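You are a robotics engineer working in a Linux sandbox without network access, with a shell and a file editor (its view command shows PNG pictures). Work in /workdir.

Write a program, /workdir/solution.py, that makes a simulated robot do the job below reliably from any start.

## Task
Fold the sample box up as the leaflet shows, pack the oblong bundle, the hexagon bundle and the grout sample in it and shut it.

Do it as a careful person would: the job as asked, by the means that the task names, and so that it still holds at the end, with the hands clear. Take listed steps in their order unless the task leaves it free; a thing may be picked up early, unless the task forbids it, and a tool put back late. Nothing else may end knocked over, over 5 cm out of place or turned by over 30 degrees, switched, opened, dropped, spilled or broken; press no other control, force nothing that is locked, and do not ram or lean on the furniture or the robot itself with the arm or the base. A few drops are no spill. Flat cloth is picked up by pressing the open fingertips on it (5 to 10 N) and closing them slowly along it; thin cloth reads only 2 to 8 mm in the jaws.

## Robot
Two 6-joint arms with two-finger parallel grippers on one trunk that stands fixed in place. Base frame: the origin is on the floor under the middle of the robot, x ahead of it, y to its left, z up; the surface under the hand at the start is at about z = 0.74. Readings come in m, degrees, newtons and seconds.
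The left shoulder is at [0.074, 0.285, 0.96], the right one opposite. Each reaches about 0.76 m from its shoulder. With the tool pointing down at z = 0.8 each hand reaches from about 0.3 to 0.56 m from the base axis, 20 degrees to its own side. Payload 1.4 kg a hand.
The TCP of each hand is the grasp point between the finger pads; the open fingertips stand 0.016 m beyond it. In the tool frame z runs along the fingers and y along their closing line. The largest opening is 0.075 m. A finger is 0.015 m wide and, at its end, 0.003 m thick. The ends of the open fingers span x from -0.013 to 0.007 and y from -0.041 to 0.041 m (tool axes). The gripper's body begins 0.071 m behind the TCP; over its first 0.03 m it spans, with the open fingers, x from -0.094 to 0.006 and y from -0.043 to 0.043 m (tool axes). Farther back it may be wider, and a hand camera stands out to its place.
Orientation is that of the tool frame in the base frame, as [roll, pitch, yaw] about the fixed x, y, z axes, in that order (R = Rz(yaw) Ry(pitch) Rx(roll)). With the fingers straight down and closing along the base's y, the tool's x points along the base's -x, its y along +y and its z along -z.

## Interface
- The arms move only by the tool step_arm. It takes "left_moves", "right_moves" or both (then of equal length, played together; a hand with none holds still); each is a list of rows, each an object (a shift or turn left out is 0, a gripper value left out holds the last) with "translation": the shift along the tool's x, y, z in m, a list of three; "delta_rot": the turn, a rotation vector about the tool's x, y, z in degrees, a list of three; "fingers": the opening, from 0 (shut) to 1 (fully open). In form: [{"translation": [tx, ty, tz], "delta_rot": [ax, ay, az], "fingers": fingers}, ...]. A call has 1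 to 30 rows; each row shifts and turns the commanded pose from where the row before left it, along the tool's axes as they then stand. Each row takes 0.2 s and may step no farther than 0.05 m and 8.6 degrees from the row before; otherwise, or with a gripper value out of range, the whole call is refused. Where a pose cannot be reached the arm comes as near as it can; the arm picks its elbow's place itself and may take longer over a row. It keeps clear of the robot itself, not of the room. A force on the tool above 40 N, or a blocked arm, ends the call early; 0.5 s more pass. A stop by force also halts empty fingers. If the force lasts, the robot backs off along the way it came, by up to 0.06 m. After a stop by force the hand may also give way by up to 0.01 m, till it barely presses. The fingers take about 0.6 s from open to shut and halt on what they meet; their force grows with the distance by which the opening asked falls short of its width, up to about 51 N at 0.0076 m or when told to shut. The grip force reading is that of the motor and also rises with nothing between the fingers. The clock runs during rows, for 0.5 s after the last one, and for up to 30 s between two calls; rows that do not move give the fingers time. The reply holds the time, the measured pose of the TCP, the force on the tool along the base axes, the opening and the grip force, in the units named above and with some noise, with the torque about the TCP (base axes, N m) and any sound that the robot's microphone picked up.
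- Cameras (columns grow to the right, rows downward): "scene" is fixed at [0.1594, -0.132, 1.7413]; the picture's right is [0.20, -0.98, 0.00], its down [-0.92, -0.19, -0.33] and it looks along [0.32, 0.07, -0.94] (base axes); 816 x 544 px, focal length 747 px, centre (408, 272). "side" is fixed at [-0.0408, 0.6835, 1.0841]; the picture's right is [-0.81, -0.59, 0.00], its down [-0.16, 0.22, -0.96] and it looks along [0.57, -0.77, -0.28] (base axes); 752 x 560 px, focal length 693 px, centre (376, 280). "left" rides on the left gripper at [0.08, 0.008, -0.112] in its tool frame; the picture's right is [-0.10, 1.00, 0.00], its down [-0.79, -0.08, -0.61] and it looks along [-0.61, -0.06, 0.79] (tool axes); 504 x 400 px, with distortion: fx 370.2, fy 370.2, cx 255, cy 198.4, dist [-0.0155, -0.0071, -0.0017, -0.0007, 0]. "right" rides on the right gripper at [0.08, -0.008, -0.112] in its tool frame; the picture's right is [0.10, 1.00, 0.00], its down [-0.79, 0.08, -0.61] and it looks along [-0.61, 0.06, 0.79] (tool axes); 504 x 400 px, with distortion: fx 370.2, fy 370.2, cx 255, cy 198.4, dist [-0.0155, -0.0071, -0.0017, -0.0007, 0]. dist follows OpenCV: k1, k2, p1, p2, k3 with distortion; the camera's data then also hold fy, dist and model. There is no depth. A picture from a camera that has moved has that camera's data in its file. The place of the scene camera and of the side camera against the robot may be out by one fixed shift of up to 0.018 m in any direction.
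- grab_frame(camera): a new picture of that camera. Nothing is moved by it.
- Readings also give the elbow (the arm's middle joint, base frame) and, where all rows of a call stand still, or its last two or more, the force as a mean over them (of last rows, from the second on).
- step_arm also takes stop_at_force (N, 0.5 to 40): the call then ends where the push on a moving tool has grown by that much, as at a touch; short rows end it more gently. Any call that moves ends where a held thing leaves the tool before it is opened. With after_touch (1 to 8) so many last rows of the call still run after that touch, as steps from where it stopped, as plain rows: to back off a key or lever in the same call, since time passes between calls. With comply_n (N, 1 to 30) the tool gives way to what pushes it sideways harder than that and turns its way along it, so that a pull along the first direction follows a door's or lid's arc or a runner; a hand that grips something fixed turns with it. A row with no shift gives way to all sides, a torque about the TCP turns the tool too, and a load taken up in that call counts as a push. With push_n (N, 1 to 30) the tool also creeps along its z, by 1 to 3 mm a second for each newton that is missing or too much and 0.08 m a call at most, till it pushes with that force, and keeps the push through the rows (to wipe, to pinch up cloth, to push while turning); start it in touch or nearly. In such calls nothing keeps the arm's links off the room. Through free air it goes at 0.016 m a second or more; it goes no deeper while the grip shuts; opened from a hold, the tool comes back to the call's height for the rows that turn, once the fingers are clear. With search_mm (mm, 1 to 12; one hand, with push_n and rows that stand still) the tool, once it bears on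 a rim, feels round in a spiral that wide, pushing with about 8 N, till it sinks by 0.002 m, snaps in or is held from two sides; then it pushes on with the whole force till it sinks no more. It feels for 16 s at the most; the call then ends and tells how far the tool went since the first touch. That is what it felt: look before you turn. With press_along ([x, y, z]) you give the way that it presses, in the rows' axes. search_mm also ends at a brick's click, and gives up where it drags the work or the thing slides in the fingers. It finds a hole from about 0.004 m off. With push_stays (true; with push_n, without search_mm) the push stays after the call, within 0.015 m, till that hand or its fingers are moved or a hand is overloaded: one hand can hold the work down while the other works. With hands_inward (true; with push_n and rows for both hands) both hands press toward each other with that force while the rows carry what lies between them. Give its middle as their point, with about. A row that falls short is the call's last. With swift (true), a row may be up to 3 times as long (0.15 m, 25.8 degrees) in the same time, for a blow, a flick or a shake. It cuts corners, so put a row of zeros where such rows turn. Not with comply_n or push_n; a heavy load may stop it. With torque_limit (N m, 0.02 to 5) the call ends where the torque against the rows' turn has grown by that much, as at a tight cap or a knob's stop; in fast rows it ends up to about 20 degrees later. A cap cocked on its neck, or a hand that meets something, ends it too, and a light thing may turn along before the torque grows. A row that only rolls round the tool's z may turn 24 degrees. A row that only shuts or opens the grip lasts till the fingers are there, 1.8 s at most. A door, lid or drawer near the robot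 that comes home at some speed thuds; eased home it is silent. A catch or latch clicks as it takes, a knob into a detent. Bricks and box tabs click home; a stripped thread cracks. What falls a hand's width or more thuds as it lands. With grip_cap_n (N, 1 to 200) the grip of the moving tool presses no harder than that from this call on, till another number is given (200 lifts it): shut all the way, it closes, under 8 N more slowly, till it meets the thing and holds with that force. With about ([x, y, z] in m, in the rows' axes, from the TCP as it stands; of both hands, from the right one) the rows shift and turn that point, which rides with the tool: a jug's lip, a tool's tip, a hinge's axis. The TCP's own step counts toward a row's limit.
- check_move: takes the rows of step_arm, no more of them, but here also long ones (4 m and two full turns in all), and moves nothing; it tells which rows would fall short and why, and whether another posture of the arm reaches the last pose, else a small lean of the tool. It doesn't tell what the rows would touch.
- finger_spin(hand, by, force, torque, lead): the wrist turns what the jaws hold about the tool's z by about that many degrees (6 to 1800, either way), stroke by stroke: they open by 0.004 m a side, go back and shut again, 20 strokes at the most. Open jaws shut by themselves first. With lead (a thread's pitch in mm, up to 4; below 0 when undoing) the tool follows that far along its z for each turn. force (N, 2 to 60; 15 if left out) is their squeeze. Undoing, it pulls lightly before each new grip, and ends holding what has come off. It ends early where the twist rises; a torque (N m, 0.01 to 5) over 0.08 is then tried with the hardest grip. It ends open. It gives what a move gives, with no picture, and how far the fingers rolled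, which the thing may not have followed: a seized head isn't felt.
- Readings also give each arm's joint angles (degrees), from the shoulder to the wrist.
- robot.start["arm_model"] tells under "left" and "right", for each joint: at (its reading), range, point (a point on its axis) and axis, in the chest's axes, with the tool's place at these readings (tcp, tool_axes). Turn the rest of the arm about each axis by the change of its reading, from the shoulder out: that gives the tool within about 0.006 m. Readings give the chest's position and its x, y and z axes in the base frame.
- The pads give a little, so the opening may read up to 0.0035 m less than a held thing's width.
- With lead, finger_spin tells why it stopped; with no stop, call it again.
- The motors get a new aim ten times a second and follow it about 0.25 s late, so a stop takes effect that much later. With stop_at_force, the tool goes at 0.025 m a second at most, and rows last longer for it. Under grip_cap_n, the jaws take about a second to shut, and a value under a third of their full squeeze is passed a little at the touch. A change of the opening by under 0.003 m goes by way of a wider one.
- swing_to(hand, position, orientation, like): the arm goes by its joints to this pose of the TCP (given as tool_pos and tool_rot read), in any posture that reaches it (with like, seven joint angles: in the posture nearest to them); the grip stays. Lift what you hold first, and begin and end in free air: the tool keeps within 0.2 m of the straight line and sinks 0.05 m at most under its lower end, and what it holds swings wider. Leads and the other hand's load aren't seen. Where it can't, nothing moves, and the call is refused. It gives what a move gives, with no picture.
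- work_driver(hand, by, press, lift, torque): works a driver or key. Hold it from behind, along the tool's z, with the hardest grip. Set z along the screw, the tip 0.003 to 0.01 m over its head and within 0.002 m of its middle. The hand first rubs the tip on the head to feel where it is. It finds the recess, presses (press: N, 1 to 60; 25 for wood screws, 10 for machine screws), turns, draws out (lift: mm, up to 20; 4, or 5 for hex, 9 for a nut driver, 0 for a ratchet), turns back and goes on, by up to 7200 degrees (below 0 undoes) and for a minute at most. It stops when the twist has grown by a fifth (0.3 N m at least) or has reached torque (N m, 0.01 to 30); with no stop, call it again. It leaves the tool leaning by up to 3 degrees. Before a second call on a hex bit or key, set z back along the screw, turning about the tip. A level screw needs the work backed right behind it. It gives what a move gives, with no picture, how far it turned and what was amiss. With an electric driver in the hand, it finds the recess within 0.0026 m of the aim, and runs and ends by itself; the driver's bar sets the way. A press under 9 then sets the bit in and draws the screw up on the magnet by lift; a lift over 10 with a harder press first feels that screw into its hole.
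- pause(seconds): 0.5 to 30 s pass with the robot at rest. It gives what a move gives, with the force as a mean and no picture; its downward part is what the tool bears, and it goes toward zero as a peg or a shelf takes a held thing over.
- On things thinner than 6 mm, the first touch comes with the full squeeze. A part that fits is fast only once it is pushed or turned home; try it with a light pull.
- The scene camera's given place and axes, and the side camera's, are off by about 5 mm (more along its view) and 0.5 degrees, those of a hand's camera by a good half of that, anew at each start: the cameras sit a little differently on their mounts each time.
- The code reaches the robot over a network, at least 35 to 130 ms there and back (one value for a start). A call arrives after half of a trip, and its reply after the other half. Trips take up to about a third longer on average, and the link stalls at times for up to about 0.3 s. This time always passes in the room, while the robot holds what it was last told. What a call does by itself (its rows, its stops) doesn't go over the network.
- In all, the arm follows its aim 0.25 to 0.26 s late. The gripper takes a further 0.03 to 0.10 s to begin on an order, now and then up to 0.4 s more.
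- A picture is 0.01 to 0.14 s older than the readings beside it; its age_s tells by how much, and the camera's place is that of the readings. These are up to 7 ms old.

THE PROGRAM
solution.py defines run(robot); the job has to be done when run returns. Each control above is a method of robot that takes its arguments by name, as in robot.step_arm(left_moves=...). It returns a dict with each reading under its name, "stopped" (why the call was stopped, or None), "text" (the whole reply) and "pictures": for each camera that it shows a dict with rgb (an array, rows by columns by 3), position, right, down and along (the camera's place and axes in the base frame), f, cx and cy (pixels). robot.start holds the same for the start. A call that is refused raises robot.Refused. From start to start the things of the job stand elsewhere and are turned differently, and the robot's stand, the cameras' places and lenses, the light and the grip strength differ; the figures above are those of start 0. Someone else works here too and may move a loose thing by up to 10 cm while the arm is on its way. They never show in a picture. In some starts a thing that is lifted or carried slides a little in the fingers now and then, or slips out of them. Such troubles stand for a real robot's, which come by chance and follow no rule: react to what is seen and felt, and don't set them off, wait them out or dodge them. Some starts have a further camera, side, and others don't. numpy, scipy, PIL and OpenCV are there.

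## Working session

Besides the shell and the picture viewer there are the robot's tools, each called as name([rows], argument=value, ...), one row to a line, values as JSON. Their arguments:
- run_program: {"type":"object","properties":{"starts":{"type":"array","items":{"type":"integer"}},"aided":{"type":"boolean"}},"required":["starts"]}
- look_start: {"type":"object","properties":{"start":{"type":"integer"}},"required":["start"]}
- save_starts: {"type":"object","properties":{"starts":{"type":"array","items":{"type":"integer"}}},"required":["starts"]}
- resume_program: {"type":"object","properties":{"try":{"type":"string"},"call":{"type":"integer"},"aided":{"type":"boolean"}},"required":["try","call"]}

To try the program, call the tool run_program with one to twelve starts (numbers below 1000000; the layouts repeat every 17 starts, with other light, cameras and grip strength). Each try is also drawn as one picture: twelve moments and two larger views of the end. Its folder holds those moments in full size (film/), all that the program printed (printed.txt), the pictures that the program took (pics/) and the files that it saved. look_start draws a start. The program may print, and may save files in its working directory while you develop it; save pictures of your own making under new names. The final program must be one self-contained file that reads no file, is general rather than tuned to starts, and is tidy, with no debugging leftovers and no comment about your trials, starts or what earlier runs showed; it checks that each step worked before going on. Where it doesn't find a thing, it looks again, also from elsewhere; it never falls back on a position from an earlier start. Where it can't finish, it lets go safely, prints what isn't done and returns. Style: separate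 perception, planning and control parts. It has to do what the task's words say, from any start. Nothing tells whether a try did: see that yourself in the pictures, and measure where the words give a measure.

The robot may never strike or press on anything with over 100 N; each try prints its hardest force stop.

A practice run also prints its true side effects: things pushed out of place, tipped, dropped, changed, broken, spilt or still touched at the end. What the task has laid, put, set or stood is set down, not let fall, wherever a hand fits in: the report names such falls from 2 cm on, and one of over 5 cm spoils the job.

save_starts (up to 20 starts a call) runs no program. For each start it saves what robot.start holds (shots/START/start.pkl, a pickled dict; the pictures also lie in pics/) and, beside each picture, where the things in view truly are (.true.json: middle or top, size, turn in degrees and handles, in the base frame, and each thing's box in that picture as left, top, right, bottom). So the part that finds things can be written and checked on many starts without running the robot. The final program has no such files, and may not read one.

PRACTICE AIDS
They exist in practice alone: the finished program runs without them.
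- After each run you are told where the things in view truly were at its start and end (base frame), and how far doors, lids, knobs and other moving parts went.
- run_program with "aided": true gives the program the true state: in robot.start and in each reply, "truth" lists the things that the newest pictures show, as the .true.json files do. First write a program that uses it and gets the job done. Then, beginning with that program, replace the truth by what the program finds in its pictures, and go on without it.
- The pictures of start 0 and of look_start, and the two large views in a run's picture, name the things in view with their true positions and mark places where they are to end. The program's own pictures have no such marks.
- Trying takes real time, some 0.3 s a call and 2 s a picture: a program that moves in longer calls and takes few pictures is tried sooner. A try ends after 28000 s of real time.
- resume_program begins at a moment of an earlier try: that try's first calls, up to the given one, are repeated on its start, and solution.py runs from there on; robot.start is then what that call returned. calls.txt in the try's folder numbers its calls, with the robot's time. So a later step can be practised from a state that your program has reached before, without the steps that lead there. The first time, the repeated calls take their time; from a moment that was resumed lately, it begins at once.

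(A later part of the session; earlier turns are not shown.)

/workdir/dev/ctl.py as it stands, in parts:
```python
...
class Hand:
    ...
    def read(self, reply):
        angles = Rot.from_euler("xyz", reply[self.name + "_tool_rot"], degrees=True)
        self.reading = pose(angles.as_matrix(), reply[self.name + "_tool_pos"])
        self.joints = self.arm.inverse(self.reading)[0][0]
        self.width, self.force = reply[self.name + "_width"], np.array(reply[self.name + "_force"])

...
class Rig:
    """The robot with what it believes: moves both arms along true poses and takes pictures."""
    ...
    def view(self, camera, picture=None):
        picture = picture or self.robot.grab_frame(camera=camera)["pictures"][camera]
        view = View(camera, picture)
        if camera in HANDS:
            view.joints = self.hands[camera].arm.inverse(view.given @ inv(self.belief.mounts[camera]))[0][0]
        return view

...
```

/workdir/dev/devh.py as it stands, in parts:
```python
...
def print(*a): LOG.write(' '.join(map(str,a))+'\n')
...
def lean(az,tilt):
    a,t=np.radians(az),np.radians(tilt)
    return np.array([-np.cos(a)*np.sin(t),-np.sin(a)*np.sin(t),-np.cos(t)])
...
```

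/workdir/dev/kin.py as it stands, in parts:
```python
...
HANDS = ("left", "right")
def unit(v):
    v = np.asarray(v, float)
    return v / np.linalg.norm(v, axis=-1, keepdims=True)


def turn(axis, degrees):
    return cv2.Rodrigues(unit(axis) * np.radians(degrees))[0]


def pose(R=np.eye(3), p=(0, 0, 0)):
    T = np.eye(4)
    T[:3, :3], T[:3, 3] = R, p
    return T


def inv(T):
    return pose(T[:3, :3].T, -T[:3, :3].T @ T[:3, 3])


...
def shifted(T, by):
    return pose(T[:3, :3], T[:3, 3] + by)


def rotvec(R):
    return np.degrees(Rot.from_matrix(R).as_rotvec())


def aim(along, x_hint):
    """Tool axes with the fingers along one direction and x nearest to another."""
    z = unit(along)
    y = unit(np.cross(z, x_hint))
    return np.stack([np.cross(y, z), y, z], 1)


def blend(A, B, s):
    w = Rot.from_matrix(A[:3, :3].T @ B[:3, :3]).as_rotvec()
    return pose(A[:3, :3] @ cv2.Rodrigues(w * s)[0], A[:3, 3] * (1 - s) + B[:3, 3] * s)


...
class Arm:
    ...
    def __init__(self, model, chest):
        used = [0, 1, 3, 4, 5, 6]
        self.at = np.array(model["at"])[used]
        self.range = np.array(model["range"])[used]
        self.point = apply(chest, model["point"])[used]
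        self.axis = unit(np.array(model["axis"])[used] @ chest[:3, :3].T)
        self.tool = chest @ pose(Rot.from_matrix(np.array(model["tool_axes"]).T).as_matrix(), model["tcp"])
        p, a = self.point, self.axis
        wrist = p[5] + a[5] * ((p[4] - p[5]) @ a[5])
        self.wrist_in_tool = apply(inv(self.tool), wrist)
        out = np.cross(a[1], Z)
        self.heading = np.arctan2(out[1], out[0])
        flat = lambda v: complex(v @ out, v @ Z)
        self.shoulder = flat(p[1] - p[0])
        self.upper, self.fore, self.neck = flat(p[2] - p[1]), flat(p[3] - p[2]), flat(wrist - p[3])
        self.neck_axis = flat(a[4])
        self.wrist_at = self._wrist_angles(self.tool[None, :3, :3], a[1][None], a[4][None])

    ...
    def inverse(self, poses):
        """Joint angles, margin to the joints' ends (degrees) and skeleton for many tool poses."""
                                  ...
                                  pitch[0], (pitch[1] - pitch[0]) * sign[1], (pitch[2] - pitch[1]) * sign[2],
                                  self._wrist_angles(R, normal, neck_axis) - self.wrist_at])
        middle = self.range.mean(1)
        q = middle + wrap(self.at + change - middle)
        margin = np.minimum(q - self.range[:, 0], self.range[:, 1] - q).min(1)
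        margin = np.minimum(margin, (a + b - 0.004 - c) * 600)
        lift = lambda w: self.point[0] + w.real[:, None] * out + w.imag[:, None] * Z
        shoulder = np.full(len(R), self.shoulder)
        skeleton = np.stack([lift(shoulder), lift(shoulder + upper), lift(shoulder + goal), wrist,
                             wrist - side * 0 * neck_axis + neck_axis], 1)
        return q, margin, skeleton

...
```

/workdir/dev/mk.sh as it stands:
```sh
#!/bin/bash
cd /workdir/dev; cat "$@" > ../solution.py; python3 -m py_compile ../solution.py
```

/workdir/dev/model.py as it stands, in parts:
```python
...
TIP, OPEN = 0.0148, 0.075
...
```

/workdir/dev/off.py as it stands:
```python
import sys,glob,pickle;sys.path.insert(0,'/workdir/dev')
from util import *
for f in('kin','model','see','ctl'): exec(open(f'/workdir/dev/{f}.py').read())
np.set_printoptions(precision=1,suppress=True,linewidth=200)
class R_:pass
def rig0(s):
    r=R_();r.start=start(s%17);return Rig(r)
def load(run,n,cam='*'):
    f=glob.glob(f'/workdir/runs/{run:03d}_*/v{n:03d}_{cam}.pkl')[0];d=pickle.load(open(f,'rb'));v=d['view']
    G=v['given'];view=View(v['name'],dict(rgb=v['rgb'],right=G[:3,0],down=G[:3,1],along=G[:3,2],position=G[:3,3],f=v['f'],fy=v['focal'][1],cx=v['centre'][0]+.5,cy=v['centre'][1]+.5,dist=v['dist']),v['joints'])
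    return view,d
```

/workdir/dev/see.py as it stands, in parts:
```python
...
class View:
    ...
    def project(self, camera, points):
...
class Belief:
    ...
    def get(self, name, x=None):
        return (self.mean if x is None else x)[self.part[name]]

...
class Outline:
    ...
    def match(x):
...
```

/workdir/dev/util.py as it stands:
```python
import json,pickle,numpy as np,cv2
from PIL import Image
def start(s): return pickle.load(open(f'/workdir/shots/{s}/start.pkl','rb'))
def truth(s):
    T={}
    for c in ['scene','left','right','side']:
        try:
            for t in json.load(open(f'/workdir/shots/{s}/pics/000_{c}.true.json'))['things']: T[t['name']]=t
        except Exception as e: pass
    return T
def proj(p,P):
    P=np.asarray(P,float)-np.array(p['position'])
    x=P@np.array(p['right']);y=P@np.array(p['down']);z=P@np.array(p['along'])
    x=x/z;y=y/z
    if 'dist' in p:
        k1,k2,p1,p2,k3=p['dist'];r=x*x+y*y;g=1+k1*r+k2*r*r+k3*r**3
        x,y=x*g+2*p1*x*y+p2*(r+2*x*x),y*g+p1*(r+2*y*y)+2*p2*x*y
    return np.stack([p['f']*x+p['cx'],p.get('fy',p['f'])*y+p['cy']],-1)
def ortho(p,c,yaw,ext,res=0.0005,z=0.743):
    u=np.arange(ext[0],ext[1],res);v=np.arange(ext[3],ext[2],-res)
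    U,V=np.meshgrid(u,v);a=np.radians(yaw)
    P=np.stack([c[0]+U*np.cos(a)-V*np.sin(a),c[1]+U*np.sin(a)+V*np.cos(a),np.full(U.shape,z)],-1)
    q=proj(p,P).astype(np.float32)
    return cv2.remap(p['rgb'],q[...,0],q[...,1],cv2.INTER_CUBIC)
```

run_program(starts=[9,11,12,3], aided=true)

```text
start 9: the program ran to its end; ended at 32 s after 17 calls; force stops 0; side effects: none; picture: runs/016_start9/film.png
truly, at the start (base frame, m): sample box middle [0.431, -0.001, 0.741], turned 9.0 degrees; oblong bundle middle [0.42, -0.293, 0.75], turned 106.0 degrees; sample box inside top [0.43, 0.001, 0.743], turned 9.0 degrees; hexagon bundle middle [0.314, -0.195, 0.75], turned 2.0 degrees; grout sample middle [0.696, -0.176, 0.755], turned 122.0 degrees; sample box left back ear middle [0.298, 0.086, 0.741], turned to 0.0 degrees (shut 90.0, open 0.0); sample box left side middle [0.315, -0.02, 0.741], turned to 0.0 degrees (shut 90.0, open 0.0); sample box left front ear middle [0.333, -0.126, 0.741], turned to -0.0 degrees (shut 90.0, open 0.0); sample box back wall middle [0.413, 0.105, 0.741], turned to -0.0 degrees (shut 90.0, open 0.0); sample box left lid wing middle [0.291, 0.192, 0.741], turned to 0.0 degrees (shut 90.0, open 0.0); sample box inner wall middle [0.457, -0.163, 0.741], turned to -0.0 degrees (shut 90.0, open 0.0); sample box wall top middle [0.453, -0.135, 0.741], turned to -0.0 degrees (shut 90.0, open 0.0); sample box front wall middle [0.448, -0.106, 0.741], turned to -0.0 degrees (shut 90.0, open 0.0); sample box lid middle [0.397, 0.206, 0.741], turned to 0.0 degrees (shut 90.0, open 0.0); sample box right back ear middle [0.529, 0.124, 0.741], turned to 0.0 degrees (shut 90.0, open 0.0); sample box right side middle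 [0.546, 0.019, 0.741], turned to 0.0 degrees (shut 90.0, open 0.0)
truly, at the end (base frame, m): sample box middle [0.402, 0.053, 0.742], turned 8.0 degrees; oblong bundle middle [0.42, -0.293, 0.75], turned 106.0 degrees; sample box inside top [0.401, 0.055, 0.743], turned 8.0 degrees; hexagon bundle middle [0.314, -0.195, 0.75], turned 2.0 degrees; grout sample middle [0.696, -0.176, 0.755], turned 122.0 degrees; sample box back wall middle [0.387, 0.159, 0.742], turned to 0.0 degrees (shut 90.0, open 0.0); sample box left back ear middle [0.271, 0.143, 0.742], turned to 0.8 degrees (shut 90.0, open 0.0); sample box left side middle [0.286, 0.037, 0.742], turned to 0.7 degrees (shut 90.0, open 0.0); sample box right back ear middle [0.503, 0.175, 0.742], turned to 0.3 degrees (shut 90.0, open 0.0); sample box right side middle [0.518, 0.069, 0.742], turned to 0.3 degrees (shut 90.0, open 0.0); sample box lid middle [0.373, 0.26, 0.742], turned to -0.0 degrees (shut 90.0, open 0.0); sample box front wall middle [0.416, -0.053, 0.742], turned to -0.0 degrees (shut 90.0, open 0.0); sample box left lid wing middle [0.267, 0.249, 0.742], turned to 0.4 degrees (shut 90.0, open 0.0); sample box left front ear middle [0.3, -0.07, 0.742], turned to -0.0 degrees (shut 90.0, open 0.0); sample box wall top middle [0.42, -0.082, 0.742], turned to 0.0 degrees (shut 90.0, open 0.0); sample box right lid wing middle [0.478, 0.278, 0.742], turned to 0.2 degrees (shut 90.0, open 0.0)
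truly, parts that move: sample box left back ear turns from 90 (shut) to 0 (open) degrees: 0 at the start, 0 to 0.9 on the way, 0.8 at the end; sample box left side turns from 90 (shut) to 0 (open) degrees: 0 at the start, 0 to 0.7 on the way, 0.7 at the end; sample box left front ear turns from 90 (shut) to 0 (open) degrees: -0 at the start, -0 to -0 on the way, -0 at the end; sample box back wall turns from 90 (shut) to 0 (open) degrees: -0 at the start, -0 to 0.1 on the way, 0 at the end; sample box left lid wing turns from 90 (shut) to 0 (open) degrees: 0 at the start, 0 to 0.4 on the way, 0.4 at the end; sample box inner wall turns from 90 (shut) to 0 (open) degrees: -0 at the start, -0 to -0 on the way, 0 at the end; sample box wall top turns from 90 (shut) to 0 (open) degrees: -0 at the start, -0 to -0 on the way, 0 at the end; sample box front wall turns from 90 (shut) to 0 (open) degrees: -0 at the start, -0 to -0 on the way, -0 at the end

start 11: the program ran to its end; ended at 34 s after 17 calls; force stops 0; side effects: none; picture: runs/016_start11/film.png
truly, at the start (base frame, m): sample box middle [0.436, 0.076, 0.741], turned 16.0 degrees; oblong bundle middle [0.489, -0.234, 0.75], turned -14.0 degrees; sample box inside top [0.435, 0.078, 0.743], turned 16.0 degrees; hexagon bundle middle [0.333, -0.143, 0.75], turned 58.0 degrees; grout sample middle [0.676, -0.193, 0.755], turned -45.0 degrees; sample box left side middle [0.323, 0.044, 0.741], turned to 0.0 degrees (shut 90.0, open 0.0); sample box left back ear middle [0.294, 0.147, 0.741], turned to 0.0 degrees (shut 90.0, open 0.0); sample box left front ear middle [0.353, -0.059, 0.741], turned to -0.0 degrees (shut 90.0, open 0.0); sample box back wall middle [0.406, 0.179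, 0.741], turned to -0.0 degrees (shut 90.0, open 0.0); sample box inner wall middle [0.481, -0.082, 0.741], turned to -0.0 degrees (shut 90.0, open 0.0); sample box wall top middle [0.473, -0.055, 0.741], turned to -0.0 degrees (shut 90.0, open 0.0); sample box left lid wing middle [0.275, 0.251, 0.741], turned to 0.0 degrees (shut 90.0, open 0.0); sample box front wall middle [0.465, -0.027, 0.741], turned to -0.0 degrees (shut 90.0, open 0.0); sample box lid middle [0.379, 0.277, 0.741], turned to 0.0 degrees (shut 90.0, open 0.0); sample box right side middle [0.548, 0.108, 0.741], turned to 0.0 degrees (shut 90.0, open 0.0); sample box right back ear middle [0.519, 0.211, 0.741], turned to 0.0 degrees (shut 90.0, open 0.0)
truly, at the end (base frame, m): sample box middle [0.412, 0.127, 0.742], turned 15.0 degrees; oblong bundle middle [0.489, -0.234, 0.75], turned -14.0 degrees; sample box inside top [0.411, 0.128, 0.743], turned 15.0 degrees; hexagon bundle middle [0.333, -0.143, 0.75], turned 58.0 degrees; grout sample middle [0.676, -0.193, 0.755], turned -45.0 degrees; sample box back wall middle [0.384, 0.23, 0.741], turned to 0.0 degrees (shut 90.0, open 0.0); sample box left back ear middle [0.271, 0.2, 0.742], turned to 0.2 degrees (shut 90.0, open 0.0); sample box left side middle [0.299, 0.097, 0.742], turned to 0.1 degrees (shut 90.0, open 0.0); sample box right back ear middle [0.497, 0.26, 0.742], turned to 0.3 degrees (shut 90.0, open 0.0); sample box right side middle [0.525, 0.157, 0.742], turned to 0.4 degrees (shut 90.0, open 0.0); sample box lid middle [0.358, 0.329, 0.741], turned to -0.0 degrees (shut 90.0, open 0.0); sample box front wall middle [0.44, 0.023, 0.742], turned to -0.0 degrees (shut 90.0, open 0.0); sample box left lid wing middle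 [0.254, 0.305, 0.742], turned to 0.1 degrees (shut 90.0, open 0.0); sample box left front ear middle [0.327, -0.007, 0.742], turned to -0.0 degrees (shut 90.0, open 0.0); sample box wall top middle [0.447, -0.005, 0.742], turned to 0.0 degrees (shut 90.0, open 0.0); sample box right lid wing middle [0.46, 0.36, 0.742], turned to 0.2 degrees (shut 90.0, open 0.0)
truly, parts that move: sample box left side turns from 90 (shut) to 0 (open) degrees: 0 at the start, 0 to 0.1 on the way, 0.1 at the end; sample box left back ear turns from 90 (shut) to 0 (open) degrees: 0 at the start, 0 to 0.2 on the way, 0.2 at the end; sample box left front ear turns from 90 (shut) to 0 (open) degrees: -0 at the start, -0 to -0 on the way, -0 at the end; sample box back wall turns from 90 (shut) to 0 (open) degrees: -0 at the start, -0 to 0.1 on the way, 0 at the end; sample box inner wall turns from 90 (shut) to 0 (open) degrees: -0 at the start, -0 to -0 on the way, -0 at the end; sample box wall top turns from 90 (shut) to 0 (open) degrees: -0 at the start, -0 to -0 on the way, 0 at the end; sample box left lid wing turns from 90 (shut) to 0 (open) degrees: 0 at the start, 0 to 0.1 on the way, 0.1 at the end; sample box front wall turns from 90 (shut) to 0 (open) degrees: -0 at the start, -0 to -0 on the way, -0 at the end

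start 12: the program ran to its end; ended at 34 s after 17 calls; force stops 0; side effects: none; picture: runs/016_start12/film.png
truly, at the start (base frame, m): sample box middle [0.442, 0.177, 0.741], turned 17.0 degrees; oblong bundle middle [0.546, -0.121, 0.75], turned -170.0 degrees; sample box inside top [0.441, 0.178, 0.743], turned 17.0 degrees; hexagon bundle middle [0.39, -0.095, 0.75], turned -179.0 degrees; grout sample middle [0.476, -0.206, 0.755], turned 151.0 degrees; sample box left side middle [0.329, 0.143, 0.741], turned to 0.0 degrees (shut 90.0, open 0.0); sample box left front ear middle [0.361, 0.04, 0.741], turned to -0.0 degrees (shut 90.0, open 0.0); sample box left back ear middle [0.299, 0.245, 0.741], turned to 0.0 degrees (shut 90.0, open 0.0); sample box front wall middle [0.473, 0.074, 0.741], turned to -0.0 degrees (shut 90.0, open 0.0); sample box wall top middle [0.481, 0.046, 0.741], turned to -0.0 degrees (shut 90.0, open 0.0); sample box inner wall middle [0.489, 0.019, 0.741], turned to -0.0 degrees (shut 90.0, open 0.0); sample box back wall middle [0.411, 0.279, 0.741], turned to -0.0 degrees (shut 90.0, open 0.0); sample box left lid wing middle [0.278, 0.349, 0.741], turned to 0.0 degrees (shut 90.0, open 0.0); sample box right side middle [0.554, 0.21, 0.741], turned to 0.0 degrees (shut 90.0, open 0.0); sample box right front ear middle [0.585, 0.107, 0.741], turned to -0.0 degrees (shut 90.0, open 0.0); sample box lid middle [0.381, 0.377, 0.741], turned to -0.0 degrees (shut 90.0, open 0.0)
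truly, at the end (base frame, m): sample box middle [0.425, 0.221, 0.742], turned 15.0 degrees; oblong bundle middle [0.546, -0.121, 0.75], turned -170.0 degrees; sample box inside top [0.424, 0.223, 0.743], turned 15.0 degrees; hexagon bundle middle [0.39, -0.095, 0.75], turned -179.0 degrees; grout sample middle [0.476, -0.206, 0.755], turned 151.0 degrees; sample box back wall middle [0.397, 0.325, 0.742], turned to 0.0 degrees (shut 90.0, open 0.0); sample box left side middle [0.311, 0.191, 0.742], turned to 0.6 degrees (shut 90.0, open 0.0); sample box left back ear middle [0.284, 0.294, 0.742], turned to 0.6 degrees (shut 90.0, open 0.0); sample box right side middle [0.538, 0.252, 0.742], turned to 0.4 degrees (shut 90.0, open 0.0); sample box right back ear middle [0.51, 0.355, 0.742], turned to 0.3 degrees (shut 90.0, open 0.0); sample box lid middle [0.37, 0.423, 0.742], turned to -0.0 degrees (shut 90.0, open 0.0); sample box front wall middle [0.452, 0.118, 0.742], turned to -0.0 degrees (shut 90.0, open 0.0); sample box left lid wing middle [0.267, 0.399, 0.742], turned to 0.0 degrees (shut 90.0, open 0.0); sample box left front ear middle [0.339, 0.087, 0.742], turned to -0.0 degrees (shut 90.0, open 0.0); sample box wall top middle [0.46, 0.09, 0.741], turned to 0.0 degrees (shut 90.0, open 0.0); sample box right lid wing middle [0.473, 0.454, 0.742], turned to 0.1 degrees (shut 90.0, open 0.0)
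truly, parts that move: sample box left side turns from 90 (shut) to 0 (open) degrees: 0 at the start, 0 to 0.6 on the way, 0.6 at the end; sample box left front ear turns from 90 (shut) to 0 (open) degrees: -0 at the start, -0 to -0 on the way, -0 at the end; sample box left back ear turns from 90 (shut) to 0 (open) degrees: 0 at the start, 0 to 0.6 on the way, 0.6 at the end; sample box front wall turns from 90 (shut) to 0 (open) degrees: -0 at the start, -0 to -0 on the way, -0 at the end; sample box wall top turns from 90 (shut) to 0 (open) degrees: -0 at the start, -0 to -0 on the way, 0 at the end; sample box inner wall turns from 90 (shut) to 0 (open) degrees: -0 at the start, -0 to -0 on the way, 0 at the end; sample box back wall turns from 90 (shut) to 0 (open) degrees: -0 at the start, -0 to 0.1 on the way, 0 at the end; sample box left lid wing turns from 90 (shut) to 0 (open) degrees: 0 at the start, 0 to 0 on the way, 0 at the end

start 3: the program ran to its end; ended at 32 s after 17 calls; force stops 1, the hardest at 40 N; side effects: none; picture: runs/016_start3/film.png
truly, at the start (base frame, m): sample box middle [0.386, 0.162, 0.741], turned 14.0 degrees; oblong bundle middle [0.377, -0.187, 0.75], turned -127.0 degrees; sample box inside top [0.385, 0.164, 0.743], turned 14.0 degrees; hexagon bundle middle [0.243, -0.056, 0.75], turned 60.0 degrees; grout sample middle [0.504, -0.123, 0.755], turned -17.0 degrees; sample box left side middle [0.272, 0.133, 0.741], turned to 0.0 degrees (shut 90.0, open 0.0); sample box left front ear middle [0.299, 0.029, 0.741], turned to -0.0 degrees (shut 90.0, open 0.0); sample box left back ear middle [0.246, 0.236, 0.741], turned to 0.0 degrees (shut 90.0, open 0.0); sample box inner wall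 middle [0.427, 0.003, 0.741], turned to -0.0 degrees (shut 90.0, open 0.0); sample box front wall middle [0.413, 0.058, 0.741], turned to -0.0 degrees (shut 90.0, open 0.0); sample box wall top middle [0.42, 0.03, 0.741], turned to -0.0 degrees (shut 90.0, open 0.0); sample box back wall middle [0.359, 0.266, 0.741], turned to -0.0 degrees (shut 90.0, open 0.0); sample box left lid wing middle [0.229, 0.341, 0.741], turned to 0.0 degrees (shut 90.0, open 0.0); sample box right side middle [0.499, 0.192, 0.741], turned to 0.0 degrees (shut 90.0, open 0.0); sample box right front ear middle [0.526, 0.087, 0.741], turned to -0.0 degrees (shut 90.0, open 0.0); sample box lid middle [0.334, 0.365, 0.741], turned to 0.0 degrees (shut 90.0, open 0.0)
truly, at the end (base frame, m): sample box middle [0.377, 0.19, 0.742], turned 13.0 degrees; oblong bundle middle [0.377, -0.187, 0.75], turned -127.0 degrees; sample box inside top [0.377, 0.192, 0.743], turned 13.0 degrees; hexagon bundle middle [0.243, -0.056, 0.75], turned 60.0 degrees; grout sample middle [0.504, -0.123, 0.755], turned -17.0 degrees; sample box back wall middle [0.353, 0.295, 0.742], turned to 0.0 degrees (shut 90.0, open 0.0); sample box left back ear middle [0.239, 0.268, 0.742], turned to 0.7 degrees (shut 90.0, open 0.0); sample box left side middle [0.263, 0.164, 0.742], turned to 0.5 degrees (shut 90.0, open 0.0); sample box lid middle [0.33, 0.394, 0.742], turned to -0.0 degrees (shut 90.0, open 0.0); sample box right back ear middle [0.467, 0.321, 0.742], turned to 0.4 degrees (shut 90.0, open 0.0); sample box left lid wing middle [0.226, 0.374, 0.742], turned to 0.0 degrees (shut 90.0, open 0.0); sample box right side middle [0.492, 0.217, 0.742], turned to 0.5 degrees (shut 90.0, open 0.0); sample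 box front wall middle [0.401, 0.086, 0.742], turned to -0.0 degrees (shut 90.0, open 0.0); sample box right lid wing middle [0.434, 0.422, 0.742], turned to 0.2 degrees (shut 90.0, open 0.0); sample box left front ear middle [0.287, 0.059, 0.742], turned to -0.0 degrees (shut 90.0, open 0.0); sample box wall top middle [0.408, 0.058, 0.742], turned to 0.0 degrees (shut 90.0, open 0.0)
truly, parts that move: sample box left side turns from 90 (shut) to 0 (open) degrees: 0 at the start, 0 to 0.5 on the way, 0.5 at the end; sample box left front ear turns from 90 (shut) to 0 (open) degrees: -0 at the start, -0 to -0 on the way, -0 at the end; sample box left back ear turns from 90 (shut) to 0 (open) degrees: 0 at the start, 0 to 0.7 on the way, 0.7 at the end; sample box inner wall turns from 90 (shut) to 0 (open) degrees: -0 at the start, -0 to -0 on the way, 0 at the end; sample box front wall turns from 90 (shut) to 0 (open) degrees: -0 at the start, -0 to -0 on the way, -0 at the end; sample box wall top turns from 90 (shut) to 0 (open) degrees: -0 at the start, -0 to -0 on the way, 0 at the end; sample box back wall turns from 90 (shut) to 0 (open) degrees: -0 at the start, -0 to 0.1 on the way, 0 at the end; sample box left lid wing turns from 90 (shut) to 0 (open) degrees: 0 at the start, 0 to 0 on the way, 0 at the end
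```

```bash
cd /workdir; for s in 9 11 12 3; do grep wall runs/016_start$s/log.txt; done; cat runs/016_start9/log.txt; cat runs/016_start3/log.txt; ls -la --time-style=full-iso runs/016_start*/film.png
```

```text
start wall 1797878119.8631914
end wall 1797878168.2492661 0.0 31.1
start wall 1797878119.8136857
end wall 1797878170.2557678 0.0 32.0
start wall 1797878119.9468005
end wall 1797878170.2454057 0.0 31.9
start wall 1797878119.8610377
end wall 1797878170.4774542 0.0 30.8
start wall 1797878119.8631914
blank (np.float64(435.0), np.float64(5.551115123125783e-13), 9) 0.9508888113432673
True [435.    2.4   9.6]
fingers 0.9895833333333334 [-2.8  0.8  3.3 -0.2 -0.1  0.1]
0 LOOK left ok [435.3  -0.4   9.6] ([0.431, -0.001], 9.0, 0) 
fingers 0.9895833333333334 [ 2.1 -1.3 -2.6  0.1 -0.   0.1]
0 LOOK right ok [433.2  -1.5   9.5] ([0.431, -0.001], 9.0, 0) 
3 LOOK left ok [432.6  -1.2   9.5] ([0.431, -0.001], 9.0, 0) 
5 t=13.6 down l tip [-31.9  42.6  10.2] miss [ 1.9 -2.6 -7.2] dq [ 0.   1.2 -0.1 -1.5 -0.1  0.1] F [ 0.1 -0.9  8.8] w 75.0
6 LOOK left ok [432.4  -1.3   9.5] ([0.431, -0.001], 9.0, 0) 
7 t=17.8 dragged l tip [-31.1  71.9  12.2] miss [-12.   10.8  -9.2] dq [-0.2  0.8  0.8  1.8 -0.5 -0.2] F [ 3.1 -4.9 10.9] w 74.7
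9 LOOK left ok [418.   19.6   9.7] ([0.418, 0.02], 9.0, 0) 
10 LOOK scene ok [418.8  19.2   9.6] ([0.418, 0.02], 9.0, 0) 
12 t=25.7 down l tip [-30.6  40.5   8.9] miss [ 0.6 -0.5 -5.9] dq [-0.2  0.9  0.3 -1.4 -0.5  0.4] F [ 0.7 -2.1 14.2] w 74.7
13 LOOK left ok [418.3  19.4   9.6] ([0.418, 0.02], 9.0, 0) 
14 t=29.5 dragged l tip [-15.2  77.5   9.2] miss [-8.1  1.9 -6.2] dq [ 0.2  0.9  0.1  0.9 -0.8 -0.5] F [ 1.4 -9.  16. ] w 74.1
16 LOOK left ok [402.3  48.9   8.4] ([0.402, 0.053], 8.0, 0) 
17 LOOK scene ok [402.4  52.    8.1] ([0.402, 0.053], 8.0, 0) 
end wall 1797878168.2492661 0.0 31.1
start wall 1797878119.8610377
blank (np.float64(385.0), np.float64(175.0000000000007), 12) 0.9222705291348253
True [388.1 174.3  13.5]
fingers 0.9947916666666666 [ 2.   0.3  1.6  0.1  0.  -0.1]
0 LOOK left ok [392.4 164.   13.7] ([0.386, 0.162], 14.0, 0) 
fingers 0.984375 [-1.3  1.1 -2.  -0.1 -0.2 -0. ]
0 LOOK right ok [390.9 162.7  13.7] ([0.386, 0.162], 14.0, 0) 
3 LOOK left ok [389.8 162.7  13.8] ([0.386, 0.162], 14.0, 0) 
5 t=13.5 down l tip [-31.3  42.6  11.8] miss [ 1.3 -2.6 -8.8] dq [ 0.2  1.8  0.3 -2.6 -0.2  0.1] F [ 0.1 -1.2 13.4] w 75.0
6 LOOK left ok [389.7 162.3  13.8] ([0.386, 0.162], 14.0, 0) 
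7 t=17.5 dragged l tip [-25.3  71.6  13.4] miss [-14.6  12.  -10.4] dq [-0.4  1.2  0.9  1.4  1.3 -0.9] F [ 1.9 -5.6 12.3] w 74.4
9 LOOK left ok [378.6 182.5  11.8] ([0.377, 0.181], 13.0, 0) 
10 LOOK scene ok [380.3 181.8  12.5] ([0.377, 0.181], 13.0, 0) 
12 t=25.6 down l tip [-31.   42.4  11. ] miss [ 1.  -2.4 -8. ] dq [-0.   1.8  0.2 -2.3 -0.6  0.2] F [-2.5 -0.6 21.7] w 74.7
13 LOOK left ok [380.  181.5  12.5] ([0.377, 0.181], 13.0, 0) 
  >> 14 stopped in row 11 (left hand): the force on the tool passed its limit at 40 N (the readings are from after the stop); the commanded pose is now the measured one ['stopped in row 11 (left hand): the force on the tool passed its limit at 40 N (the readings are from after the stop); the commanded pose is now the measured one']
16 LOOK left ok [369.  191.5  12. ] ([0.377, 0.19], 13.0, 0) 
17 LOOK scene ok [380.  188.6  12.5] ([0.377, 0.19], 13.0, 0) 
end wall 1797878170.4774542 0.0 30.8
-rw-r--r-- 1 agent agent 1283251 1970-01-01 00:00:00.000000000 +0000 runs/016_start11/film.png
-rw-r--r-- 1 agent agent 1201478 1970-01-01 00:00:00.000000000 +0000 runs/016_start12/film.png
-rw-r--r-- 1 agent agent 1235811 1970-01-01 00:00:00.000000000 +0000 runs/016_start3/film.png
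-rw-r--r-- 1 agent agent 1304663 1970-01-01 00:00:00.000000000 +0000 runs/016_start9/film.png
```

```bash
cd /workdir; cat > dev/shape.py <<'E'


# ----------------------------------------------------------------------------- shapes, as balls (x, y, z, radius)

def finger_balls(width):
    balls = []
    for up, count in ((2.5, 3), (11, 4), (21, 4), (34, 4), (50, 4), (68, 4)):
        thick = 2.3 + 0.16 * up + 0.21 * max(up - 28, 0)
        radius = thick / 2 + 1
        for x in np.linspace(-6 - 0.78 * up + radius, 7.5 + 0.03 * up - radius, count):
            balls += [(x, side * (500 * width + thick / 2), 1000 * TIP - up, radius) for side in (-1, 1)]
    return np.array(balls) / 1000


BODY = np.array([(x, y, -80, 15) for x in (-81, -44, -7) for y in (-32, 0, 32)] +
                [(-44, 0, -105, 33), (-44, 0, -135, 33), (-44, 0, -168, 40),
                 (0, 0, -104, 10), (20, 0, -106, 10), (40, 0, -108, 10), (60, 0, -110, 10), (82, 0, -114, 22)]) / 1000


def hand_balls(tools, width):
    balls = np.vstack([finger_balls(width), BODY])
    centres = np.einsum("nij,kj->nki", tools[:, :3, :3], balls[:, :3]) + tools[:, None, :3, 3]
    return np.concatenate([centres, np.broadcast_to(balls[:, 3:], (*centres.shape[:2], 1))], 2)


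def arm_balls(skeleton):
    """Balls along the upper arm, the forearm and the wrist's link."""
    shoulder, elbow, neck, wrist = skeleton.transpose(1, 0, 2)[:4]
    links = [(shoulder, elbow, 0.048, 5), (elbow, neck, 0.042, 6), (neck, wrist, 0.042, 2)]
    return np.stack([np.column_stack([a + (b - a) * (i + 1) / count, np.full(len(a), radius)])
                     for a, b, radius, count in links for i in range(count)], 1)
E
cat > /tmp/t.py <<'E'
exec(open('/workdir/dev/off.py').read());exec(open('/workdir/dev/shape.py').read())
ims=[]
for s,c in((0,'side'),(1,'scene'),(15,'scene'),(16,'scene')):
    rig=rig0(s);v=rig.view(c,start(s)['pictures'][c]);im=v.rgb.copy()
    for h in HANDS:
        H=rig.hands[h];sk=H.arm.inverse(H.reading)[2]
        B=np.vstack([hand_balls(H.reading[None],H.width)[0],arm_balls(sk)[0]])
        p,d=v.project(v.given,B[:,:3])
        for q,z,r in zip(p,d,B[:,3]):
            if z>0.05: cv2.circle(im,(int(q[0]),int(q[1])),int(v.f*r/z),(255,0,0) if h=='left' else (0,255,0),1)
    ims.append(cv2.resize(im,(816,560)))
Image.fromarray(np.vstack([np.hstack(ims[:2]),np.hstack(ims[2:])])).save('/tmp/m.png')
print(sk, H.arm.range, H.arm.point)
E
python3 /tmp/t.py
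```

```text
[[[ 0.1 -0.3  1. ]
  [ 0.1 -0.2  1.2]
  [ 0.4 -0.1  1.2]
  [ 0.4 -0.1  1.1]
  [-0.5 -0.6  1.1]]] [[-148.  173.]
 [ -88.  118.]
 [   2.  175.]
 [ -88.   88.]
 [   2.  178.]
 [-118.  118.]] [[ 0.1 -0.3  0.9]
 [ 0.1 -0.3  1. ]
 [ 0.1 -0.2  1.2]
 [ 0.4 -0.1  1.2]
 [ 0.4 -0.1  1.1]
 [ 0.4 -0.1  1.1]]
```

View /tmp/m.png

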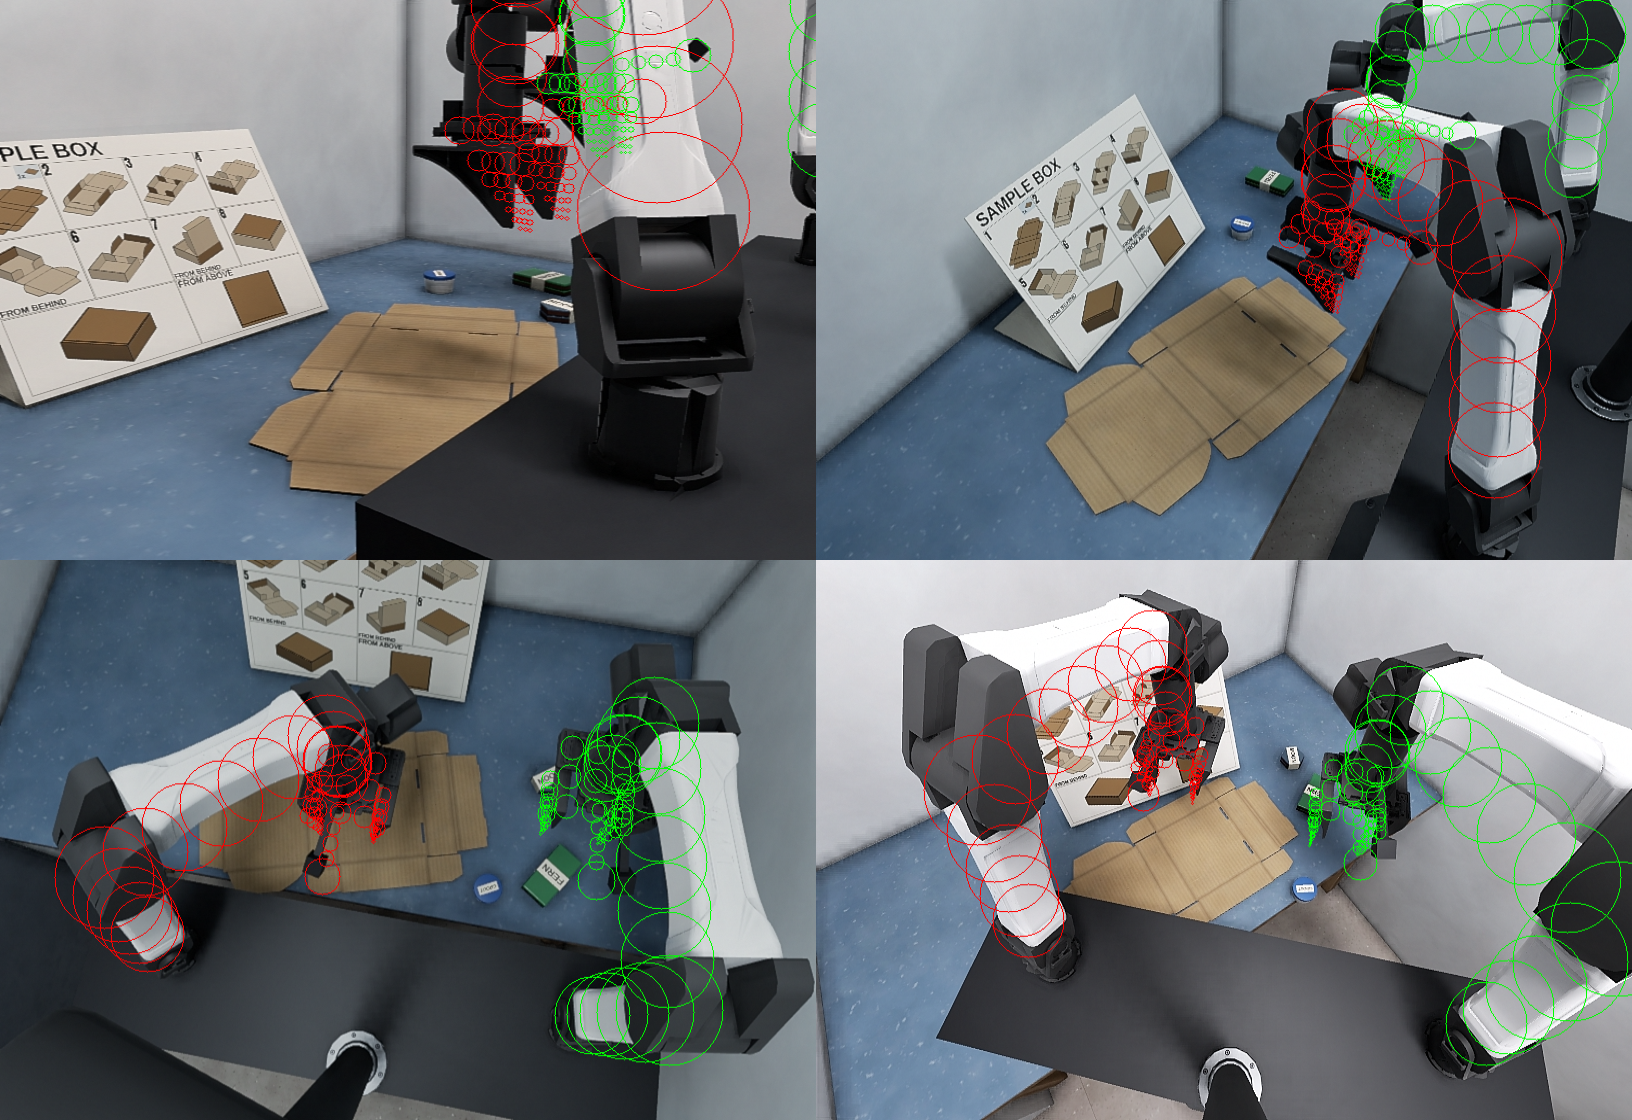

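```bash
cd /workdir; python3 - <<'E'
s=open('dev/kin.py').read()
old=s[s.index("        skeleton = np.stack([lift(shoulder)"):s.index("        return q, margin, skeleton")]
new='''        crook = upper + (goal - upper) * self.crook
        skeleton = np.stack([lift(shoulder), lift(shoulder + upper), lift(shoulder + crook), lift(shoulder + goal),
                             wrist, wrist - 0.06 * neck_axis], 1)
'''
s=s.replace(old,new).replace("        self.neck_axis = flat(a[4])\n","        self.neck_axis, self.crook = flat(a[4]), 0.06j / (0.245 + 0.06j) * 1.1\n")
open('dev/kin.py','w').write(s)
s=open('dev/shape.py').read()
s=s[:s.index("def arm_balls")]+'''def arm_balls(skeleton):
    """Balls along the upper arm, the forearm and the wrist's links."""
    shoulder, elbow, crook, neck, wrist, motor = skeleton.transpose(1, 0, 2)
    links = [(shoulder, elbow, 0.046, 5), (elbow, crook, 0.05, 1), (crook, neck, 0.042, 5), (neck, wrist, 0.04, 2),
             (neck, motor, 0.038, 2)]
    return np.stack([np.column_stack([a + (b - a) * (i + 1) / count, np.full(len(a), radius)])
                     for a, b, radius, count in links for i in range(count)], 1)
'''
s=s.replace("for x in (-81, -44, -7) for y in (-32, 0, 32)] +","for x in (-81, -44, -7) for y in (-32, 0, 32)] +\n                [(-85, y, -62, 11) for y in (-30, 0, 30)] +")
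open('dev/shape.py','w').write(s)
E
python3 /tmp/t.py >/dev/null
cat > dev/e11.py <<'E'
def run(robot):
    rig=Rig(robot);rng=np.random.default_rng(int(robot.start['left_tool_pos'][0]*1e4));out=[]
    def row(A,B):
        D=inv(A)@B;return {"translation": D[:3, 3].tolist(), "delta_rot": rotvec(D[:3, :3]).tolist()}
    def ori(): return aim(lean(rng.uniform(0,360),rng.uniform(0,40)),turn(Z,rng.uniform(-120,120))@-X)
    cur={h:rig.hands[h].reading for h in HANDS};ok=lambda h,*T:(rig.hands[h].arm.inverse(T)[1]>5).all()
    t0=time.time()
    while time.time()-t0<150:
        if len(out)%2:
            h=HANDS[rng.integers(2)];o=HANDS[h=='left'];s=1 if h=='left' else -1
            A=pose(ori(),[0.38,s*rng.uniform(-0.1,0.4),rng.uniform(0.76,0.92)]);B=shifted(A,[-0.3,0,0]);O=pose(cur[o][:3,:3],[0.3,-s*0.5,0.95])
            if not ok(h,A,shifted(A,[-0.15,0,0])): continue
            W={h:[A,B],o:[O,O]}
        else:
            h=HANDS[rng.integers(2)];o=HANDS[h=='left'];s=1 if h=='left' else -1
            O=pose(ori(),[rng.uniform(0.3,0.5),rng.uniform(-0.1,0.1),0.76]);B=pose(ori(),O[:3,3]+rng.uniform(-0.03,0.03,3));A=shifted(B,turn(Z,rng.uniform(-50,50))@[0,s*0.3,0])
            if not(ok(o,O) and ok(h,A,B,blend(A,B,.5))): continue
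            W={h:[A,B],o:[O,O]}
        try: r=robot.check_move(**{k+'_moves':[row(cur[k],w[0]),row(*w)] for k,w in W.items()})
        except robot.Refused as e: r={'text':'REFUSED '+str(e)}
        out.append((h,W,r['text']))
    pickle.dump(out,open('probe.pkl','wb'));print(len(out))
E
dev/mk.sh kin.py model.py see.py ctl.py devh.py e11.py
```

```text
(no output)
```

run_program(starts=[9])

```text
start 9: the program ran to its end; ended at 28 s after 437 calls; force stops 0; side effects: none; picture: runs/017_start9/film.png
truly, at the start (base frame, m): sample box middle [0.431, -0.001, 0.741], turned 9.0 degrees; oblong bundle middle [0.42, -0.293, 0.75], turned 106.0 degrees; sample box inside top [0.43, 0.001, 0.743], turned 9.0 degrees; hexagon bundle middle [0.314, -0.195, 0.75], turned 2.0 degrees; grout sample middle [0.696, -0.176, 0.755], turned 122.0 degrees; sample box left back ear middle [0.298, 0.086, 0.741], turned to 0.0 degrees (shut 90.0, open 0.0); sample box left side middle [0.315, -0.02, 0.741], turned to 0.0 degrees (shut 90.0, open 0.0); sample box left front ear middle [0.333, -0.126, 0.741], turned to -0.0 degrees (shut 90.0, open 0.0); sample box back wall middle [0.413, 0.105, 0.741], turned to -0.0 degrees (shut 90.0, open 0.0); sample box left lid wing middle [0.291, 0.192, 0.741], turned to 0.0 degrees (shut 90.0, open 0.0); sample box inner wall middle [0.457, -0.163, 0.741], turned to -0.0 degrees (shut 90.0, open 0.0); sample box wall top middle [0.453, -0.135, 0.741], turned to -0.0 degrees (shut 90.0, open 0.0); sample box front wall middle [0.448, -0.106, 0.741], turned to -0.0 degrees (shut 90.0, open 0.0); sample box lid middle [0.397, 0.206, 0.741], turned to 0.0 degrees (shut 90.0, open 0.0); sample box right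 back ear middle [0.529, 0.124, 0.741], turned to 0.0 degrees (shut 90.0, open 0.0); sample box right side middle [0.546, 0.019, 0.741], turned to 0.0 degrees (shut 90.0, open 0.0)
truly, at the end (base frame, m): sample box middle [0.431, -0.001, 0.741], turned 9.0 degrees; oblong bundle middle [0.42, -0.293, 0.75], turned 106.0 degrees; sample box inside top [0.43, 0.001, 0.743], turned 9.0 degrees; hexagon bundle middle [0.314, -0.195, 0.75], turned 2.0 degrees; grout sample middle [0.696, -0.176, 0.755], turned 122.0 degrees; sample box left back ear middle [0.298, 0.086, 0.741], turned to 0.0 degrees (shut 90.0, open 0.0); sample box left side middle [0.315, -0.02, 0.741], turned to 0.0 degrees (shut 90.0, open 0.0); sample box left front ear middle [0.333, -0.126, 0.741], turned to -0.0 degrees (shut 90.0, open 0.0); sample box back wall middle [0.413, 0.105, 0.741], turned to -0.0 degrees (shut 90.0, open 0.0); sample box left lid wing middle [0.291, 0.192, 0.741], turned to 0.0 degrees (shut 90.0, open 0.0); sample box inner wall middle [0.457, -0.163, 0.741], turned to -0.0 degrees (shut 90.0, open 0.0); sample box wall top middle [0.453, -0.135, 0.741], turned to -0.0 degrees (shut 90.0, open 0.0); sample box front wall middle [0.448, -0.106, 0.741], turned to -0.0 degrees (shut 90.0, open 0.0); sample box lid middle [0.397, 0.206, 0.741], turned to 0.0 degrees (shut 90.0, open 0.0); sample box right back ear middle [0.529, 0.124, 0.741], turned to 0.0 degrees (shut 90.0, open 0.0); sample box right side middle [0.546, 0.019, 0.741], turned to 0.0 degrees (shut 90.0, open 0.0)
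truly, parts that move: sample box left back ear turns from 90 (shut) to 0 (open) degrees: 0 at the start, 0 to 0 on the way, 0 at the end; sample box left side turns from 90 (shut) to 0 (open) degrees: 0 at the start, 0 to 0 on the way, 0 at the end; sample box left front ear turns from 90 (shut) to 0 (open) degrees: -0 at the start, -0 to -0 on the way, -0 at the end; sample box back wall turns from 90 (shut) to 0 (open) degrees: -0 at the start, -0 to -0 on the way, -0 at the end; sample box left lid wing turns from 90 (shut) to 0 (open) degrees: 0 at the start, 0 to 0 on the way, 0 at the end; sample box inner wall turns from 90 (shut) to 0 (open) degrees: -0 at the start, -0 to -0 on the way, -0 at the end; sample box wall top turns from 90 (shut) to 0 (open) degrees: -0 at the start, -0 to -0 on the way, -0 at the end; sample box front wall turns from 90 (shut) to 0 (open) degrees: -0 at the start, -0 to -0 on the way, -0 at the end
```

```bash
cd /workdir; python3 - <<'E'
import pickle,glob
o=pickle.load(open(glob.glob('runs/017*/probe.pkl')[0],'rb'));print(len(o))
for x in o[:8]: print(x[0],x[2],'\n')
E
```

```text
437
right right hand would fall short: row 2 (row 2: the arm would meet the other arm; short by 0.037 m and 0.0 degrees; no clear posture reaches the last pose from here; it does with the tool turned by [24.0, 17.0, 3.0] degrees about the base axes) 

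right right hand would fall short: row 2 (row 2: the arm would meet the robot's body; short by 0.115 m and 0.0 degrees; no clear posture reaches the last pose from here) 

left left hand would fall short: row 2 (row 2: the arm would meet the other arm; short by 0.232 m and 0.0 degrees; another posture of the arm reaches the last pose) 

left left hand would fall short: row 2 (row 2: the arm would meet the robot's body; short by 0.134 m and 0.0 degrees; no clear posture reaches the last pose from here) 

right right hand would fall short: row 2 (row 2: the arm would meet the other arm; short by 0.253 m and 0.0 degrees; no clear posture reaches the last pose from here) 

right right hand would fall short: row 2 (row 2: the arm would meet the robot's body; short by 0.13 m and 0.0 degrees; no clear posture reaches the last pose from here) 

right right hand would fall short: row 2 (row 2: the arm would meet the other arm; short by 0.201 m and 0.0 degrees; no clear posture reaches the last pose from here) 

left left hand would fall short: row 2 (row 2: the arm would meet the robot's body; short by 0.123 m and 0.0 degrees; no clear posture reaches the last pose from here) 
```

```bash
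cd /workdir; cat > /tmp/t.py <<'E'
exec(open('/workdir/dev/off.py').read());exec(open('/workdir/dev/shape.py').read())
import re,collections
o=pickle.load(open(glob.glob('runs/017*/probe.pkl')[0],'rb'));rig=rig0(9)
def balls(h,T,w=0.075):
    return np.vstack([hand_balls(T[None],w)[0],arm_balls(rig.hands[h].arm.inverse(T)[2])[0]])
C=collections.Counter();arm=[];body=[]
nf=len(finger_balls(0))
def nm(i): return 'finger' if i<nf else ('plate' if i<nf+12 else 'barrel' if i<nf+15 else 'rod' if i<nf+19 else 'cam' if i==nf+19 else 'arm%d'%(i-nf-20))
for h,W,t in o:
    m=re.match(h+r" hand would fall short: row 2 \(row 2: ([^;]*); short by ([\d.]+) m and ([\d.]+)",t)
    if not m or t.count('would fall short')>1: C['other']+=1;continue
    C[m[1]]+=1;A,B=W[h];d=float(m[2]);T=shifted(B,unit(A[:3,3]-B[:3,3])*d);oh=HANDS[h=='left']
    if float(m[3])>0.5: continue
    a=balls(h,T)
    if 'other arm' in m[1]:
        b=balls(oh,W[oh][0]);D=np.linalg.norm(a[:,None,:3]-b[None,:,:3],axis=2)-a[:,None,3]-b[None,:,3];i,j=np.unravel_index(D.argmin(),D.shape)
        arm.append((round(1000*D.min()),nm(i),nm(j),h,T,W[oh][0]))
    elif 'body' in m[1]: body.append((h,T,a))
print(C)
G=collections.defaultdict(list)
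for d,a,b,*_ in arm: G[tuple(sorted((a,b)))].append(d)
for k,v in sorted(G.items()): print(k,sorted(v))
pickle.dump((arm,body),open('/tmp/probe.pkl','wb'))
im=np.full((900,1000,3),255,np.uint8)
for h,T,a in body:
    i=(a[:nf+20,0]-a[:nf+20,3]).argmin();p=a[i]
    cv2.circle(im,(int(500-p[1]*1000),int(400-(p[0]-p[3])*1000)),3,{'cam':(255,0,0),'finger':(0,160,0)}.get(nm(i),(0,0,255)),-1)
    cv2.circle(im,(int(100+(p[0]-p[3])*2000),int(880-(p[2]-.72)*1200)),3,{'cam':(255,0,0),'finger':(0,160,0)}.get(nm(i),(0,0,255)),-1)
for x in np.arange(0,.41,.05): cv2.line(im,(0,int(400-x*1000)),(1000,int(400-x*1000)),(200,200,200));cv2.line(im,(int(100+x*2000),420),(int(100+x*2000),900),(200,200,200))
for z in np.arange(.75,1.11,.05): cv2.line(im,(0,int(880-(z-.72)*1200)),(1000,int(880-(z-.72)*1200)),(200,200,200))
Image.fromarray(im).save('/tmp/m.png')
E
python3 /tmp/t.py
```

```text
Counter({"the arm would meet the robot's body": 212, 'the arm would meet the other arm': 164, 'other': 58, 'joint 6 at its end (1 is at the shoulder)': 3})
('arm10', 'arm10') [29, 34]
('arm10', 'arm14') [5, 12, 14]
('arm11', 'arm14') [6, 9]
('arm12', 'arm14') [-3, -2, 48]
('arm12', 'cam') [-21, -16, -5, -1, 25]
('arm12', 'plate') [43]
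('arm13', 'arm14') [5]
('arm14', 'arm14') [-37]
('arm14', 'barrel') [-3, -1, 3, 5, 13, 27]
('arm14', 'cam') [-11, -5, -4, -3, 5]
('arm14', 'plate') [-3, -1, 2, 9]
('barrel', 'cam') [-43, -40, -26, -23, -21, -21, -21, -20, -18, -18, -18, -16, -15, -15, -15, -14, -10, -9, -8, -7, -7, 6]
('barrel', 'plate') [-23, -19, -15, 27, 33]
('cam', 'cam') [-12, -9]
('cam', 'finger') [-23, 2]
('cam', 'plate') [-27, -27, -26, -24, -23, -22, -19, -15, -13, -2, 2, 3, 5, 7, 22, 33, 50]
('cam', 'rod') [-29, -23, -17, -9]
('finger', 'finger') [-18, -18, -16, -15, -14, -14, -13, -13, -12, -12, -12, -11, -11, -8, -3, -3, 6, 18, 21]
('finger', 'plate') [-24, -23, -21, -18, -17, -17, -17, -16, -16, -16, -15, -14, -13, -12, -10, -8, -8, -7, -6, 2, 10, 13, 15, 18, 20, 23, 29, 30, 37, 41, 55]
('plate', 'plate') [-23, -22, -21, -19, -18, -17, -16, -16, -13, -12, -12, -11, -6, -5, -3, 1, 1, 6, 7, 11, 15, 17, 17, 29, 42]
('plate', 'rod') [-16, -11, -4, 9]
```

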